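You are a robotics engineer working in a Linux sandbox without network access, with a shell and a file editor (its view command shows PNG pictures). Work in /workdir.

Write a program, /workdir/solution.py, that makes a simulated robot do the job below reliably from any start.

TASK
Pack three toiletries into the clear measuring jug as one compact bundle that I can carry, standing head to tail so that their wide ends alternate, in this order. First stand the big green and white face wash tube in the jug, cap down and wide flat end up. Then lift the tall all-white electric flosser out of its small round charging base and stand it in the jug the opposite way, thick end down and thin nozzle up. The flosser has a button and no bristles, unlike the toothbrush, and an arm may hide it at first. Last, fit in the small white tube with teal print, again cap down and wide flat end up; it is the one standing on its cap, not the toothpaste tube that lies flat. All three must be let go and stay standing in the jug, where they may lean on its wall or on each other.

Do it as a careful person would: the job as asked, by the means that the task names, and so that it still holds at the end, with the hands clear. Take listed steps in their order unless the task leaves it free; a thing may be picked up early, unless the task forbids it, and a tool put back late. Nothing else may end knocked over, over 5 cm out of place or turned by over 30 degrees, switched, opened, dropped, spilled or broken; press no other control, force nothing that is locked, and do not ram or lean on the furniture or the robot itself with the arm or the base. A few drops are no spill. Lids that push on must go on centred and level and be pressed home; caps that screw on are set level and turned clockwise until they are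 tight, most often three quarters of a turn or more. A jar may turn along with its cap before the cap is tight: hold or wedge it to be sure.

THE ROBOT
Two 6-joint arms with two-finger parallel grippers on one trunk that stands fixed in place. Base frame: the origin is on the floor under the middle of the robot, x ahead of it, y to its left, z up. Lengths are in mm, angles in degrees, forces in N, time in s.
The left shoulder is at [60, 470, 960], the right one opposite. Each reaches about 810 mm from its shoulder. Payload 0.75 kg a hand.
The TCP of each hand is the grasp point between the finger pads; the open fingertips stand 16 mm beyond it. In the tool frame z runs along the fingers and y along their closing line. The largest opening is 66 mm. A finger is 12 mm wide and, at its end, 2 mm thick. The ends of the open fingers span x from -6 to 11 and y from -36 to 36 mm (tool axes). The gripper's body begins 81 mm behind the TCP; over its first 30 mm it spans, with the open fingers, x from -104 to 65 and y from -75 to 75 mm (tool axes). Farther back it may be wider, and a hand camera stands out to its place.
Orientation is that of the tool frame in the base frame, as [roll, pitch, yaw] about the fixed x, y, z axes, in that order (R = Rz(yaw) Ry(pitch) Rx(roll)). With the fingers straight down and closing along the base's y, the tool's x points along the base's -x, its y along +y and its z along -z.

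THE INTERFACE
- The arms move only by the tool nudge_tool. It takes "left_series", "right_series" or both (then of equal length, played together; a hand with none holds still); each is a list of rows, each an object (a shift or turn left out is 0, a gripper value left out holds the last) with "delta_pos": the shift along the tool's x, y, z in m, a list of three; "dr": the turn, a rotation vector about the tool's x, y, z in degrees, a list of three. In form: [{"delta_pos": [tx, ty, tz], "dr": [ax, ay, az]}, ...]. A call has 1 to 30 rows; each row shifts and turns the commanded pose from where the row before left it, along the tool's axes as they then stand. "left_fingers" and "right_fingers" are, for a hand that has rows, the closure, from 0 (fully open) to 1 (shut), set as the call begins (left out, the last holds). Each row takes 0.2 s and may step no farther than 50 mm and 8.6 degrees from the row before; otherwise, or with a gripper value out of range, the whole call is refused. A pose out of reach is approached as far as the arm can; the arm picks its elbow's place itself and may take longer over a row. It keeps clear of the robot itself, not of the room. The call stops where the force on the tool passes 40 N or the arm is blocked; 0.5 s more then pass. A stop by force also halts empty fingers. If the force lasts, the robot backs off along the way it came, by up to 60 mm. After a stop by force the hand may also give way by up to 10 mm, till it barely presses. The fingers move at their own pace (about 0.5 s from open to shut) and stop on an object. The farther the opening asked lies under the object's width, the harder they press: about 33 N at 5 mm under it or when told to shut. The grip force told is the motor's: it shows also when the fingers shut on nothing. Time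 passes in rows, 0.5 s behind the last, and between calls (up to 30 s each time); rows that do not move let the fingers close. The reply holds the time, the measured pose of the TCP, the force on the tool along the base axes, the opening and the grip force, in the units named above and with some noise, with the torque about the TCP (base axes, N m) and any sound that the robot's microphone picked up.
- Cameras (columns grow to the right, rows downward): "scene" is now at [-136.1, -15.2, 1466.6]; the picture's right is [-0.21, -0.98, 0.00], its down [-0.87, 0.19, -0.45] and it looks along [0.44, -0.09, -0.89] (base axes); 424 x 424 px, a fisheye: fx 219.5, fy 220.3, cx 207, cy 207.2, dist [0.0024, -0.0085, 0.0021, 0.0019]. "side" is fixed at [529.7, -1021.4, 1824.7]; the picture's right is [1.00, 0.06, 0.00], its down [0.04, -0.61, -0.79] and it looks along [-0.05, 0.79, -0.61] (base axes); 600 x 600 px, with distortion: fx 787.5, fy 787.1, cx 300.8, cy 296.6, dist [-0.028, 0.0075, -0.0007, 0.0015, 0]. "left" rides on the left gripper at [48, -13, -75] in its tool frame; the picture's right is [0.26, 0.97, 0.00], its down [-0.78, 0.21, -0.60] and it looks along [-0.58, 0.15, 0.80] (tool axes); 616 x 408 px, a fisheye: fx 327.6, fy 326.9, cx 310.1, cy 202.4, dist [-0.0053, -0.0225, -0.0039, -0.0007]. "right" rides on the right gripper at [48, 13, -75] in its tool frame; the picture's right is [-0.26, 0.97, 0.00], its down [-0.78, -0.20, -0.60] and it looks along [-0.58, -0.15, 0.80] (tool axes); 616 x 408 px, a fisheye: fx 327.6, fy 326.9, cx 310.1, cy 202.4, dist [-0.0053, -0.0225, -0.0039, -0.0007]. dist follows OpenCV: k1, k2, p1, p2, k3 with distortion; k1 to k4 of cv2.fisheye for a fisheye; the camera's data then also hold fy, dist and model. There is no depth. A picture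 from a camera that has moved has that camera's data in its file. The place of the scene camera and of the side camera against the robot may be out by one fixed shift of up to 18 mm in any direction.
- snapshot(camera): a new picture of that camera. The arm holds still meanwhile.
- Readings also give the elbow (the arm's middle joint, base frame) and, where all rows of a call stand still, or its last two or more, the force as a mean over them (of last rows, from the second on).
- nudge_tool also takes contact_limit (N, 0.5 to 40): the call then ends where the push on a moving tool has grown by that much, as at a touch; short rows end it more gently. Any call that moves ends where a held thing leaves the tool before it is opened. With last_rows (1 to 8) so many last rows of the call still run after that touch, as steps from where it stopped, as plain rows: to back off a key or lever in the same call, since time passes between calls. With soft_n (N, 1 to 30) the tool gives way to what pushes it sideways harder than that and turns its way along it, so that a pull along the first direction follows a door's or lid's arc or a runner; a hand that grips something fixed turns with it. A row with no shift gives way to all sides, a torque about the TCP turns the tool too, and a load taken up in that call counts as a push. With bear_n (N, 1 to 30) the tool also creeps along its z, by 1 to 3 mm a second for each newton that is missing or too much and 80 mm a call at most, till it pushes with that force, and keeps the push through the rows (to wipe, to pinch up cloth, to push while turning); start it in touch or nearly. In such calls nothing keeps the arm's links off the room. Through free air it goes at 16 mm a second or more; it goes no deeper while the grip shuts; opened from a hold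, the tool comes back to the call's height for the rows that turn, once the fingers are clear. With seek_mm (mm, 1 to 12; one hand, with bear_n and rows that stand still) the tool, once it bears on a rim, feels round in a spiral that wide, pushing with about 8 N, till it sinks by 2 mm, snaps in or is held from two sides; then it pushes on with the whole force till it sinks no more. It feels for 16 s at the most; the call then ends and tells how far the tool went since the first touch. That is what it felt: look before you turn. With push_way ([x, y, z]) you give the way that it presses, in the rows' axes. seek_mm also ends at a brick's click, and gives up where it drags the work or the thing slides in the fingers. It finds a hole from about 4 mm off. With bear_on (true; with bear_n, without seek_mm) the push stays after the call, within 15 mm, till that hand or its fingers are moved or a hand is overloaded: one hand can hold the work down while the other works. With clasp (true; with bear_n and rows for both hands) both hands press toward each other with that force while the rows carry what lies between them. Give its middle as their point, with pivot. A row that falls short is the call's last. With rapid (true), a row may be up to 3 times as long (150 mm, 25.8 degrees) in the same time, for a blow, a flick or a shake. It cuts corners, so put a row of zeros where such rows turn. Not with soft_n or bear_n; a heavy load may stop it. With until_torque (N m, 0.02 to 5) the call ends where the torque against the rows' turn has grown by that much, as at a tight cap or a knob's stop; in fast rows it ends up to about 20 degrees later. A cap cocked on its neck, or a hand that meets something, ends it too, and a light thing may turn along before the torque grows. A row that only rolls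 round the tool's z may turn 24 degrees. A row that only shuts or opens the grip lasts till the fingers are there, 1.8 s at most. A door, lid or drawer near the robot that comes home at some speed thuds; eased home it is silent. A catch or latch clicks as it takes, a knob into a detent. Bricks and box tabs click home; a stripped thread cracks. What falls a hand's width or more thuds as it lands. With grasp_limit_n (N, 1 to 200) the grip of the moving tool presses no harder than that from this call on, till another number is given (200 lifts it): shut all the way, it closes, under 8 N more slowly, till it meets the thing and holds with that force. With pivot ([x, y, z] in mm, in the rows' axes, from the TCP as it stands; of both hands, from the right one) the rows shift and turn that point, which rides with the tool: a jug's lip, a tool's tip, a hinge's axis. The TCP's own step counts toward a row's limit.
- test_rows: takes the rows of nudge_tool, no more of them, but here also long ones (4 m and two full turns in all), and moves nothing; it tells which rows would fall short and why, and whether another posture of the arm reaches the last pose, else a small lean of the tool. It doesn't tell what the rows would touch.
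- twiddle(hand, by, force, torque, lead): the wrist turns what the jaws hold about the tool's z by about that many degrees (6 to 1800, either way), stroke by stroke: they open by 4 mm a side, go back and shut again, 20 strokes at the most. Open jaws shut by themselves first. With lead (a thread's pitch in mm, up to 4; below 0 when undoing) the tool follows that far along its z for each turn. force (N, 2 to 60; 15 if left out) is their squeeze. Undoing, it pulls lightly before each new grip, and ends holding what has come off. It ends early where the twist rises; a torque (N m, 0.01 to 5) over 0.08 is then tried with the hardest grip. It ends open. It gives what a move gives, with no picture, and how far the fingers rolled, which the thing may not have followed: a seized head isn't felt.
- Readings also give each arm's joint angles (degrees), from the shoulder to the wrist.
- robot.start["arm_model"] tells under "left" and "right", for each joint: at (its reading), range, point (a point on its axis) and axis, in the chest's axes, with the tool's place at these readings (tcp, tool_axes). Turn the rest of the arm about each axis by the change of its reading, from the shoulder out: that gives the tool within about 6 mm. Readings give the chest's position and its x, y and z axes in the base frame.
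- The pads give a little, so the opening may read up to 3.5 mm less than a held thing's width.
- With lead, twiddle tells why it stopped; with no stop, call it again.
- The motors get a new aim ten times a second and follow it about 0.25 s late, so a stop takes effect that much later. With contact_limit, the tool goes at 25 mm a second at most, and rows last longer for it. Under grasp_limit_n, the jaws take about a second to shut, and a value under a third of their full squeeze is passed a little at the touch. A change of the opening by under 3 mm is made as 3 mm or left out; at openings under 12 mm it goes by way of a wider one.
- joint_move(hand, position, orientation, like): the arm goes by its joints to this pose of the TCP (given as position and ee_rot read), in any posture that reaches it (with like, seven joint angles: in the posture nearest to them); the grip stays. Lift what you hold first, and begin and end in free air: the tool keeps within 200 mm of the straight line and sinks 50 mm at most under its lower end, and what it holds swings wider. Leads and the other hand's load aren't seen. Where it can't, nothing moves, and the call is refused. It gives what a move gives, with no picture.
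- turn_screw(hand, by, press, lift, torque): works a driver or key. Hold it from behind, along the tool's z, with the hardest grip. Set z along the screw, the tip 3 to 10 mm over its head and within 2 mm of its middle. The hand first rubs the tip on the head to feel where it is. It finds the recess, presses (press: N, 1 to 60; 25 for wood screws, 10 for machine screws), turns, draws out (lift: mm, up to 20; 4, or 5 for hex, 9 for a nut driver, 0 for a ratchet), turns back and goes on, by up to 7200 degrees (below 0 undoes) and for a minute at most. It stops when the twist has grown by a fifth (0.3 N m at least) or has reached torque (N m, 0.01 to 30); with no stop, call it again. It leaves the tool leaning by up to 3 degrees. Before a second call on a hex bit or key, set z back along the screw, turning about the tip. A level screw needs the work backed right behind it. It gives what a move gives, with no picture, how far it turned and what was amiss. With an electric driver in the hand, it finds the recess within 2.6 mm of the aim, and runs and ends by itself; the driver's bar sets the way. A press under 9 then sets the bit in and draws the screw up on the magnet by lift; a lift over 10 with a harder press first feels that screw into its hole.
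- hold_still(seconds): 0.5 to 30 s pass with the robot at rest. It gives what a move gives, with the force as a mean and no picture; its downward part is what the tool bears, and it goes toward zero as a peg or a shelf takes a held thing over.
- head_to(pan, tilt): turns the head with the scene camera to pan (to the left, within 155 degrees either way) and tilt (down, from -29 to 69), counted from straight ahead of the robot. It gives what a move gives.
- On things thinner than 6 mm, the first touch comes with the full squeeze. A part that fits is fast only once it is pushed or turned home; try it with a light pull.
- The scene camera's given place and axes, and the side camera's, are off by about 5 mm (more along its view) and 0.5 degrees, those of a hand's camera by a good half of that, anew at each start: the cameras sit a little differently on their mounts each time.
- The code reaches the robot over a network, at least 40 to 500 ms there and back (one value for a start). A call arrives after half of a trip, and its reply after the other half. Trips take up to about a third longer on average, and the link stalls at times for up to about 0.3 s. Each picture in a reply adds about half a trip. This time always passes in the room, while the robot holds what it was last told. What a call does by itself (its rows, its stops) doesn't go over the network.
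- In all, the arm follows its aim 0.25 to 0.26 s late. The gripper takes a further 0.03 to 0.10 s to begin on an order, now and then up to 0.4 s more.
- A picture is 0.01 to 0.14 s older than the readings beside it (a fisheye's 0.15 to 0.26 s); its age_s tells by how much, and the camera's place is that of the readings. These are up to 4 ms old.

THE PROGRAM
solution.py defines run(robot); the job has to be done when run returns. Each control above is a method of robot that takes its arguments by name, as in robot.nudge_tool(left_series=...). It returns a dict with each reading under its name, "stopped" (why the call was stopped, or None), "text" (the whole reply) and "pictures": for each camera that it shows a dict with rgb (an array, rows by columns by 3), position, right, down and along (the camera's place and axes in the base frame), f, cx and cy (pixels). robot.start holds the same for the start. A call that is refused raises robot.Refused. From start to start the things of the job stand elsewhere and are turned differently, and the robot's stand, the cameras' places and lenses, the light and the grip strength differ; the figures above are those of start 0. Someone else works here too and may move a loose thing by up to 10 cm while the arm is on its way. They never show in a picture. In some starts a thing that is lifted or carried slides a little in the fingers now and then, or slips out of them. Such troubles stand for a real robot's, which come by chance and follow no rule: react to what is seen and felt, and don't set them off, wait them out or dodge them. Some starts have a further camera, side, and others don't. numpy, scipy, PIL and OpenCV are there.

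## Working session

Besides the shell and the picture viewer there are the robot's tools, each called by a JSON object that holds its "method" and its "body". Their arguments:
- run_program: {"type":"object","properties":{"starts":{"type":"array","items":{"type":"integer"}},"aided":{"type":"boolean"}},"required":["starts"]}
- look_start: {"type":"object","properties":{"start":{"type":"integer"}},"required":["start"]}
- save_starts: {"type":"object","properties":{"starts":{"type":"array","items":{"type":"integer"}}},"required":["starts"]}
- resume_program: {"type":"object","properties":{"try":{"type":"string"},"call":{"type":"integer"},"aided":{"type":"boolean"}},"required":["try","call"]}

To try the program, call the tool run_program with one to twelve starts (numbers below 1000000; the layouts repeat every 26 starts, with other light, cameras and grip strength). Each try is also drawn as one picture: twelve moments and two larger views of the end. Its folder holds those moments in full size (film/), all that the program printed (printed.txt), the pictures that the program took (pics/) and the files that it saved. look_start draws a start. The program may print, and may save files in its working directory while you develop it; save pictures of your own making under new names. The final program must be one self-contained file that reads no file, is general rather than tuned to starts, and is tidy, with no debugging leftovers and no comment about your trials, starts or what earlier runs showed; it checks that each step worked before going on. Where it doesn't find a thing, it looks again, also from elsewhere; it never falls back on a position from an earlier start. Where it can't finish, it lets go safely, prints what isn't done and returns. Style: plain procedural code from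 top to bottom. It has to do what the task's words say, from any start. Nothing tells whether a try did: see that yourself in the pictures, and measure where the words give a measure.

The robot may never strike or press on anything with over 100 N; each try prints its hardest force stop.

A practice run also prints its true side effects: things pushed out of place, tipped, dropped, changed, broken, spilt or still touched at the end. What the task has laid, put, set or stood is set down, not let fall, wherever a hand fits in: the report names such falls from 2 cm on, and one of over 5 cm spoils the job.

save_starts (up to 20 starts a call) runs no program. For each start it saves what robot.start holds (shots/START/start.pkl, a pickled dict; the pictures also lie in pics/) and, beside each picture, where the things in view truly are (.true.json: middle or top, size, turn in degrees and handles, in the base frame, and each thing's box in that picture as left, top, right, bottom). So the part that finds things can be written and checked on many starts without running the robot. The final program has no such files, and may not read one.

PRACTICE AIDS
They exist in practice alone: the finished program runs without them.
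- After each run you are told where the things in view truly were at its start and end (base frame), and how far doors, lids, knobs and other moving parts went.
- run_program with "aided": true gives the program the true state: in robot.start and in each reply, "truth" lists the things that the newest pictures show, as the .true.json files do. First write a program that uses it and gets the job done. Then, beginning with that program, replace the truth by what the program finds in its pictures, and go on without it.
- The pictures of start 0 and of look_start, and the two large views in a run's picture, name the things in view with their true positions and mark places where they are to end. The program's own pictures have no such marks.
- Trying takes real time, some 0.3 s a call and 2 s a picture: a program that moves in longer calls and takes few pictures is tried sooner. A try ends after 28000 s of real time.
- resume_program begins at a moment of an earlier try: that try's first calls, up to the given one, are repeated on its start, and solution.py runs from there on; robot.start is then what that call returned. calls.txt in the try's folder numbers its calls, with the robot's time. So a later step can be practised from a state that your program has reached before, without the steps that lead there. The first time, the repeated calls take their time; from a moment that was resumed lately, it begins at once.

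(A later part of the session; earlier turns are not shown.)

```bash
cd /workdir && wc -l src/*.py && cat src/a_base.py
```

```text
  165 src/a_base.py
  144 src/b_cam.py
  187 src/c_see.py
  243 src/d_plan.py
   62 src/dev.py
  219 src/e_act.py
   35 src/probe1.py
   19 src/probe2.py
 1074 total
"""Pack the face wash, the flosser and the small tube into the measuring jug.

Lengths are in mm and angles in degrees. A pose is a pair (position, rotation matrix).
The dict `job` holds the robot, the state of its arms and what is known about the things.
"""
import itertools

import cv2
import numpy as np
from scipy.sparse import coo_matrix
from scipy.sparse.csgraph import connected_components
from scipy.spatial.transform import Rotation

HANDS = ("left", "right")
OTHER = {"left": "right", "right": "left"}
SIDE = {"left": 1, "right": -1}
UP = np.array([0.0, 0.0, 1.0])
WIDEST = 66.0


# ---------------------------------------------------------------- geometry

def turn(vector):
    """Rotation matrices for rotation vectors given in degrees."""
    vector = np.asarray(vector, float)
    matrices = Rotation.from_rotvec(vector.reshape(-1, 3), degrees=True).as_matrix()
    return matrices.reshape(vector.shape + (3,))


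def turn_between(first, second):
    """The rotation vector, in the axes of `first`, that leads to `second`."""
    return Rotation.from_matrix(first.T @ second).as_rotvec(degrees=True)


def about(axis, angle):
    return turn(np.multiply.outer(angle, np.eye(3)[axis]))


def apply(matrix, vector):
    return np.einsum("...ij,...j->...i", matrix, vector)


def length(vector):
    return np.sqrt(np.sum(np.square(vector), axis=-1))


def unit(vector):
    return vector / np.maximum(length(vector), 1e-9)[..., None]


def bearing(vector):
    return np.degrees(np.arctan2(vector[..., 1], vector[..., 0]))


def wrapped(angle, period=360):
    return (angle + period / 2) % period - period / 2


def pointing(heading, dip):
    """Tool axes with the fingers along `heading`, `dip` below level, closing level."""
    return about(2, heading) @ about(1, np.asarray(dip) + 90)


def between(start, end, count):
    """`count` poses evenly spaced after `start`, the last of them being `end`."""
    share = np.arange(1, count + 1)[:, None] / count
    positions = start[0] + share * (end[0] - start[0])
    return list(zip(positions, start[1] @ turn(share * turn_between(start[1], end[1]))))


# ---------------------------------------------------------------- the arms

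def joint_lines(job, hand, reply):
    """The direction of each of the six joints' axes and a point on it, in the base frame."""
    model = job["robot"].start["arm_model"][hand]
    rotation, shift = np.eye(3), np.array(reply["chest position"], float)
    axes, points = [], []
    changes = np.array(reply[hand + "_joint angles"]) - model["at"]
    for axis, point, change in zip(np.array(model["axis"]), np.array(model["point"]), changes):
        if axis.any():
            axes.append(rotation @ axis)
            points.append(rotation @ point + shift)
            step = turn(axis * change)
            shift = shift + rotation @ (point - step @ point)
            rotation = rotation @ step
    return np.array(axes), np.array(points)


def correction(axes, points, offsets):
    """The rigid motion (rotation, shift) that takes the hand as read to the hand as it is."""
    steps = turn(axes * offsets[..., :6, None])
    rotation, shift = np.eye(3), np.zeros(3)
    for joint in range(6):
        step, point = steps[..., joint, :, :], points[..., joint, :]
        shift = shift + apply(rotation, point - apply(step, point))
        rotation = rotation @ step
    return rotation, shift


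def take_readings(job, reply):
    for hand in HANDS:
        arm = job[hand]
        angles = Rotation.from_euler("xyz", reply[hand + "_ee_rot"], degrees=True)
        arm["read"] = np.array(reply[hand + "_position"], float), angles.as_matrix()
        arm["axes"], arm["points"] = joint_lines(job, hand, reply)
        arm["opening"] = reply[hand + "_opening"]
        arm.setdefault("aim", arm["read"])
    return reply


def where(job, hand):
    """The pose at which the hand truly is."""
    arm = job[hand]
    rotation, shift = correction(arm["axes"], arm["points"], arm["offsets"])
    return rotation @ arm["read"][0] + shift, rotation @ arm["read"][1]


def drive(job, hand, poses, step=30.0, keep_lag=False, **options):
    """Move through true poses. With keep_lag the aim stays as far ahead of the tool as it is.

    Returns why the move was stopped, or None.
    """
    arm = job[hand]
    rotation, shift = correction(arm["axes"], arm["points"], arm["offsets"])
    lag, twist = np.zeros(3), np.eye(3)
    if keep_lag:
        lag, twist = arm["aim"][0] - arm["read"][0], arm["aim"][1] @ arm["read"][1].T
    rows, aim = [], arm["aim"]
    for position, axes in poses:
        goal = rotation.T @ (position - shift) + lag, twist @ rotation.T @ axes
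        size = max(length(goal[0] - aim[0]), 5 * length(turn_between(aim[1], goal[1])), 1)
        for pose in between(aim, goal, int(np.ceil(size / step))):
            rows.append({"delta_pos": (aim[1].T @ (pose[0] - aim[0]) / 1000).tolist(),
                         "dr": turn_between(aim[1], pose[1]).tolist()})
            aim = pose
    arm["aim"] = aim
    rows += [{}] * 3
    for first in range(0, len(rows), 30):
        series = {hand + "_series": rows[first:first + 30]}
        reply = take_readings(job, job["robot"].nudge_tool(**series, **options))
        if reply["stopped"]:
            arm["aim"] = arm["read"]
            return reply["stopped"]
    return None


def settle(job, hand, pose, tolerance=1.5, tries=4):
    """Work off what the soft joints leave between the tool and `pose`."""
    for _ in range(tries):
        position, axes = where(job, hand)
        if length(position - pose[0]) < tolerance and length(turn_between(axes, pose[1])) < tolerance / 2:
            break
        stopped = drive(job, hand, [pose], step=10, keep_lag=True)
        if stopped:
            return stopped
    return None


def set_fingers(job, hand, opening, **options):
    closure = float(np.clip(1 - opening / WIDEST, 0, 1))
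    orders = {hand + "_series": [{}, {}], hand + "_fingers": closure}
    reply = take_readings(job, job["robot"].nudge_tool(**orders, **options))
    if reply["stopped"]:
        job[hand]["aim"] = job[hand]["read"]
```

```bash
cd /workdir && cat src/b_cam.py src/c_see.py
```

```text
# ---------------------------------------------------------------- cameras

def photograph(job, hand):
    """A picture from a hand's camera, with the posture in which the arm took it."""
    view = dict(job["robot"].snapshot(camera=hand)["pictures"][hand], hand=hand)
    view.update({key: job[hand][key] for key in ("read", "axes", "points", "opening")})
    view["frame"] = np.array([view["right"], view["down"], view["along"]], float).T
    view["place"], view["sight"] = camera_poses([view], job[hand]["offsets"][None])
    view["place"], view["sight"] = view["place"][0], view["sight"][0]
    return view


def camera_poses(views, offsets):
    """True places and axes of cameras. Offsets: six joints, the mount's turn, the mount's shift."""
    axes, points, place, frame = (np.array([view[key] for view in views], float)
                                  for key in ("axes", "points", "position", "frame"))
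    tool = np.array([view["read"][1] for view in views])
    rotation, shift = correction(axes, points, offsets)
    return (apply(rotation, place + apply(tool, offsets[:, 9:])) + shift,
            rotation @ turn(apply(tool, offsets[:, 6:9])) @ frame)


def lens(view, angle):
    square, (k1, k2, k3, k4) = angle * angle, map(float, view["dist"])
    return 1 + square * (k1 + square * (k2 + square * (k3 + square * k4)))


def project(view, points):
    """Columns and rows at which points of the base frame show in a fisheye picture."""
    x, y, z = np.moveaxis(((points - view["place"]) @ view["sight"]).astype(np.float32), -1, 0)
    radius = np.hypot(x, y) + 1e-6
    angle = np.minimum(np.arctan2(radius, z), 1.3)
    scale = angle * lens(view, angle) / radius
    return np.float32(view["cx"] + view["f"] * scale * x), np.float32(view["cy"] + view["fy"] * scale * y)


def pixel_rays(view, pixels):
    """Unit directions, in the camera's axes, along which pixels look."""
    flat = (pixels - [view["cx"], view["cy"]]) / [view["f"], view["fy"]]
    angle = radius = length(flat)
    for _ in range(8):
        angle = radius / lens(view, angle)
    return np.column_stack([unit(flat) * np.sin(angle)[:, None], np.cos(angle)])


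# ---------------------------------------------------------------- calibration

OFFSET_SPREAD = np.array([1, 0.7, 0.7, 3, 3, 3, 0.3, 0.3, 0.3, 2.5, 2.5, 2.5])


def matched_features(job, views):
    """Features of all views as rays and view numbers, and the pairs of them that look alike."""
    sift, matcher = cv2.SIFT_create(contrastThreshold=0.015), cv2.BFMatcher()
    pixels, looks = [], []
    for view in views:
        grey = cv2.cvtColor(view["rgb"], cv2.COLOR_RGB2GRAY)
        keys, look = sift.detectAndCompute(grey, job[view["hand"]]["unhidden"])
        pixels.append(np.array([key.pt for key in keys]))
        looks.append(np.sqrt(look / look.sum(axis=1, keepdims=True)))
    counts = [len(found) for found in pixels]
    first = np.cumsum([0] + counts)
    pairs = []
    for i, j in itertools.combinations(range(len(views)), 2):
        for best, second in matcher.knnMatch(looks[i], looks[j], k=2):
            moved = length(pixels[i][best.queryIdx] - pixels[j][best.trainIdx]) > 4
            if best.distance < 0.85 * second.distance and moved:
                pairs.append((first[i] + best.queryIdx, first[j] + best.trainIdx))
    rays = np.concatenate([pixel_rays(view, found) for view, found in zip(views, pixels)])
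    return rays, np.repeat(np.arange(len(views)), counts), np.array(pairs)


def robust_steps(errors, guess, spread, scale):
    """Gauss-Newton steps on errors in pixels, of which those far over `scale` hardly count."""
    for _ in range(3):
        error = errors(guess)
        slope = np.array([errors(guess + 1e-3 * way) - error for way in np.eye(len(guess))]) / 1e-3
        weight = (2 / scale / (1 + (error / scale) ** 2)) ** 2
        normal = (slope * weight) @ slope.T + np.diag(spread ** -2.0)
        guess = guess - np.linalg.solve(normal, slope @ (weight * error) + guess / spread ** 2)
    return guess


def triangulate(places, rays, track, weight):
    across = (np.eye(3) - rays[:, :, None] * rays[:, None, :]) * weight[:, None, None]
    normal, side = np.zeros((track.max() + 1, 3, 3)), np.zeros((track.max() + 1, 3))
    np.add.at(normal, track, across)
    np.add.at(side, track, apply(across, places))
    return np.linalg.solve(normal + 1e-12 * np.eye(3), side[..., None])[..., 0]


def calibrate(job, views):
    """Find the joints' and camera mounts' offsets, and the counter's height, from the views.

    The offsets are those under which the lines of sight to the same features meet.
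    Returns how many lines of sight agree.
    """
    for hand in HANDS:
        brightest = np.max([view["rgb"].max(axis=2) for view in views if view["hand"] == hand], axis=0)
        job[hand]["unhidden"] = cv2.erode(np.uint8(brightest > 75), np.ones((7, 7)))
    rays, owner, pairs = matched_features(job, views)
    arm_of = [HANDS.index(view["hand"]) for view in views]
    focal = views[0]["f"]

    def sight_lines(guess, chosen):
        places, sights = camera_poses(views, guess[:24].reshape(2, 12)[arm_of])
        return places[owner[chosen]], apply(sights[owner[chosen]], rays[chosen])

    def pair_errors(guess):
        places, lines = sight_lines(guess, pairs)
        normals = np.cross(unit(places[:, 1] - places[:, 0])[:, None], lines)
        return focal * np.sum(normals[:, 0] * lines[:, 1], axis=1) / length(normals.reshape(-1, 6))

    def track_errors(guess):
        places, lines = sight_lines(guess, chosen)
        points = triangulate(places, lines, track, weight)
        misses = focal * np.cross(points[track] - places, lines) / depth[:, None]
        heights = points[on_counter, 2] - job["counter"] - guess[24]
        return np.r_[misses[usable].ravel(), heights / 3]

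    guess, spread = np.zeros(25), np.r_[OFFSET_SPREAD, OFFSET_SPREAD, 20]
    for scale in (20, 10, 5, 3, 1.5):
        guess = robust_steps(pair_errors, guess, spread, scale)
    pairs = pairs[np.abs(pair_errors(guess)) < 2]
    links = coo_matrix((np.ones(len(pairs)), pairs.T), shape=(len(rays), len(rays)))
    chosen = np.unique(pairs)
    track = np.unique(connected_components(links, directed=False)[1][chosen], return_inverse=True)[1]
    weight = np.ones(len(track))
    for scale in (10, 6, 4, 2.5, 1.5, 1):
        places, lines = sight_lines(guess, chosen)
        points = triangulate(places, lines, track, weight)
        depth = np.sum((points[track] - places) * lines, axis=1)
        usable, depth = (depth > 80) & (depth < 2500), np.clip(depth, 80, 2500)
        miss = focal * length(np.cross(points[track] - places, lines)) / depth
        weight = (400 / depth) ** 2 / (1 + (miss / scale) ** 2)
        on_counter = np.abs(points[:, 2] - job["counter"] - guess[24]) < 4 * scale
        on_counter &= (points[:, 0] > 200) & (points[:, 0] < 600)
        guess = robust_steps(track_errors, guess, spread, scale)
    job["left"]["offsets"], job["right"]["offsets"] = guess[:12], guess[12:24]
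    job["counter"] += guess[24]
    for view, place, sight in zip(views, *camera_poses(views, guess[:24].reshape(2, 12)[arm_of])):
        view["place"], view["sight"] = place, sight
    return int(np.sum(usable & (miss < 1)))


# ---------------------------------------------------------------- the things

# Each thing's frame has its origin in the middle of its foot and z along its axis; x runs along
# a tube's flat end or toward the jug's handle. A profile lists height, half width, half thickness.
PROFILE = {
    "face wash": np.array([[0, 18.5, 18.5], [22, 18.5, 18.5], [26, 19.5, 19.5], [133, 30.5, 1.5], [140, 31, 1]]),
    "small tube": np.array([[0, 12, 12], [18, 12, 12], [21, 13, 13], [106, 19.5, 1.3], [112, 20, 1]]),
    "flosser": np.array([[0, 15.5, 15.5], [90, 15.2, 15.2], [158, 13.5, 13.5], [164, 10, 10], [169, 5, 5],
                         [212, 3, 3], [237, 2.5, 2.5]]),
    "jug": np.array([[0, 47, 47], [145, 59.7, 59.7]]),
}
TUBES = ("face wash", "small tube")
JUG_FLOOR = 4.0
JUG_HANDLE = np.array([[58, 0, 130], [84, 0, 132], [96, 0, 120], [96, 0, 45]], float)
JUG_SPOUT = 72.0
FLOSSER_SEAT = 17.0


def height_of(name):
    return PROFILE[name][-1, 0]


def section(name, heights):
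    """Half width and half thickness of a thing at these heights."""
    return [np.interp(heights, PROFILE[name][:, 0], PROFILE[name][:, column]) for column in (1, 2)]


def placed(pose, points):
    """Points of a thing's frame in the base frame; poses and points may both be many."""
    return pose[0][..., None, :] + points @ np.swapaxes(pose[1], -1, -2)


# ---------------------------------------------------------------- finding things

def add_evidence(job, view):
    """Add maps of edge direction and of colour to a view; they are blank where the fingers hide it."""
    colour = np.sqrt(view["rgb"].astype(np.float32))
    seen = job[view["hand"]]["unhidden"].astype(np.float32)
    smooth = cv2.GaussianBlur(colour, (0, 0), 1.0)
    across, down = (cv2.Sobel(smooth, -1, dx, 1 - dx, scale=1 / 8) for dx in (1, 0))
    xx, xy, yy = (cv2.GaussianBlur(np.mean(product, axis=2), (0, 0), 1.0)
                  for product in (across * across, across * down, down * down))
    strength = xx + yy
    scale = seen / (0.6 * strength + 0.4 * cv2.dilate(strength, np.ones((5, 5))) + 0.04 ** 2)
    view["edges"] = np.dstack([(xx - yy) * scale, 2 * xy * scale])
    white = np.median(colour[(seen > 0) & (colour.sum(axis=2) > np.median(colour[seen > 0].sum(axis=1)))], axis=0)
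    red, green, blue = np.moveaxis(cv2.GaussianBlur(colour / white, (0, 0), 0.7), 2, 0)
    view["face wash"] = seen * np.clip(np.minimum(green - red + 0.01, green - blue - 0.01) / 0.06, 0, 1)
    teal = np.minimum(green - red, blue - red - 0.6 * np.maximum(green - blue, 0))
    view["small tube"] = seen * np.clip((teal - 0.005) / 0.06, 0, 1)
    for name in TUBES:
        patches = cv2.morphologyEx(view[name], cv2.MORPH_TOPHAT, np.ones((61, 61)))
        view[name + " marks"] = cv2.dilate(patches, np.ones((5, 5)))
    view["seen"] = seen
    return view


def sample(picture, columns, rows):
    shape = columns.shape
    values = cv2.remap(picture, columns.reshape(len(columns), -1), rows.reshape(len(rows), -1), cv2.INTER_LINEAR)
    return values.reshape(shape + picture.shape[2:])


def along_edges(view, pose, line):
    """Summed agreement of a view's edges with a line of points, and the count of its pieces in sight."""
    columns, rows = project(view, placed(pose, line))
    dx, dy = np.diff(columns), np.diff(rows)
    middle = columns[:, :-1] + dx / 2, rows[:, :-1] + dy / 2
    edges, square = sample(view["edges"], *middle), dx * dx + dy * dy + 1e-6
    weight = np.minimum(np.sqrt(square) / 8, 1)
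    agree = ((dy * dy - dx * dx) * edges[..., 0] - 2 * dx * dy * edges[..., 1]) / square
    return np.array([np.sum(weight * agree, axis=1), np.sum(weight * sample(view["seen"], *middle), axis=1)])


def coloured(view, pose, name, inside, outside):
    """Summed excess of a thing's colour at the points `inside` over that at their points `outside`."""
    pixels = project(view, placed(pose, inside))
    around = np.mean([sample(view[name], *project(view, placed(pose, points))) for points in outside], axis=0)
    seen = sample(view["seen"], *pixels)
    return np.array([np.sum(sample(view[name], *pixels) - seen * around, axis=1), np.sum(seen, axis=1)])


def arc(radius, height, middle, spread, count):
    angles = np.radians(np.asarray(middle)[..., None] + np.linspace(-spread, spread, count))
    return np.stack([radius * np.cos(angles), radius * np.sin(angles), height + 0 * angles], axis=-1)


def outline(name, toward, heights):
    """The two side lines of a thing's outline, seen from the bearing `toward` of its frame."""
    wide, thick = section(name, heights)
    x, y = (part(np.radians(toward + 90))[:, None] for part in (np.cos, np.sin))
    size = np.hypot(wide * x, thick * y)
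    return [np.stack([side * wide ** 2 * x / size, side * thick ** 2 * y / size, heights + 0 * x], axis=-1)
            for side in (1, -1)]


def agreement(view, name, pose):
    """How well a view shows the thing at each of many poses: the score, and the most it could be."""
    toward = bearing(apply(np.swapaxes(pose[1], -1, -2), view["place"] - pose[0]))
    top, foot = height_of(name), PROFILE[name][0, 1]
    lines = outline(name, toward, np.linspace(4, top - 8, 31 if name == "flosser" else 13))
    if name == "jug":
        lines += [arc(PROFILE[name][-1, 1], top, 0, 150, 31), arc(foot, 1, toward, 80, 13)]
        lines += [arc(foot - 2, JUG_FLOOR, toward + 180, 70, 7)]
        return sum(along_edges(view, pose, line) for line in lines)
    if name == "flosser":
        return sum(along_edges(view, pose, line) for line in lines)
    half = PROFILE[name][-1, 1]
    strip = np.outer(np.linspace(2 - half, half - 2, 12), [1, 0, 0]) + (top - 2.5) * UP
    lines += [strip[::2], arc(foot, 0, toward, 70, 5)]
    total = sum(along_edges(view, pose, line) for line in lines)
    facing = np.minimum(np.abs(np.sin(np.radians(toward))) * 3, 1)
    total += 2 * facing * coloured(view, pose, name, strip, [strip + 7 * UP, strip - 6 * UP])
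    ends = strip[[0, -1]]
    total += 2 * facing * coloured(view, pose, name, ends, [ends + [[-5, 0, 0], [5, 0, 0]]])
    if name == "face wash":
        beside = outline(name, toward, np.array([8.0, 16.0] * 3))
        beside = np.concatenate([points[:, :3] for points in beside], axis=1)
        total += 2 * coloured(view, pose, name, beside * [0.8, 0.8, 1], [beside * [1.25, 1.25, 1]])
    return total


def standing(values):
    """Poses from rows of x, y, z, turn about the upright, and lean toward x and y."""
    leans = np.column_stack([-values[:, 5], values[:, 4], 0 * values[:, 5]])
    return values[:, :3], turn(leans) @ about(2, values[:, 3])


def minimise(cost, guess, spread, rounds=12, size=200):
    """Search for the row of numbers with the least cost, by drawing ever closer round the best ones."""
    random = np.random.default_rng(0)
    trials = np.atleast_2d(guess)
    steps = random.normal(size=(size, trials.shape[1])) * spread
    for _ in range(rounds):
        trials = np.r_[trials, trials[random.integers(len(trials), size=size)] + steps]
        costs = cost(trials)
        order = np.argsort(costs)[:size // 8]
        trials, least = trials[order], costs[order[0]]
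        first, second = random.integers(len(trials), size=(2, size))
        spread = 0.7 * np.asarray(spread)
        steps = 0.7 * (trials[first] - trials[second]) + random.normal(size=steps.shape) * spread
    return trials[0], least


def locate(name, views, low, high, base):
    """The best fit of an upright thing with its foot at height `base` between two corners.

    Returns its row for `standing`, its score, and that as a share of the possible one.
    """
    def total(values):
        return sum(agreement(view, name, standing(values)) for view in views)

    grid = np.stack(np.meshgrid(np.arange(low[0], high[0], 4.0), np.arange(low[1], high[1], 4.0)), axis=-1)
    trials = np.zeros((grid.size // 2, 6))
    trials[:, :2], trials[:, 2] = grid.reshape(-1, 2), base
    is_tube = name in TUBES
    if is_tube:
        marks = trials[:, None, :3] + np.outer([20, height_of(name) - 2.5], UP)
        hint = sum(sample(view[name + " marks"], *project(view, marks)).sum(axis=1) for view in views)
        trials = np.repeat(trials[np.argsort(-hint)[:400]], 15, axis=0)
        trials[:, 3] = 12 * (np.arange(len(trials)) % 15)
    scores = np.concatenate([total(part)[0] for part in np.array_split(trials, len(trials) // 4000 + 1)])
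    fits = []
    for _ in range(4):
        seed = trials[np.argmax(scores)]
        scores[length(trials[:, :2] - seed[:2]) < 15] = -np.inf
        fits.append(minimise(lambda values: -total(values)[0], seed, [3, 3, 0, 8 * is_tube, 0, 0], 8, 120))
    best = min(fits, key=lambda fit: fit[1])[0]
    score, most = total(best[None])[:, 0]
    return best, score, score / (most + 10)


def handle_bearing(views, jug):
    """The bearing of the jug's handle, from the edges of the handle and of the spout opposite it."""
    trials = np.tile(jug, (90, 1))
    trials[:, 3] = np.arange(90) * 4
    top = height_of("jug")
    lines = [np.linspace([-50, side * 33, top], [-JUG_SPOUT, 0, top], 6) for side in (1, -1)]
    for side, (out, up) in itertools.product((-7, 7), ((101, 137), (93, 129))):
        lines += [np.linspace([62, side, up], [out - 12, side, up], 4),
                  np.linspace([out, side, up - 14], [out - 4, side, 45], 9)]
    weights = [2, 2] + [0.5] * 8
    score = sum(weight * along_edges(view, standing(trials), line)[0]
                for view in views for weight, line in zip(weights, lines))
    return trials[np.argmax(score), 3]
```

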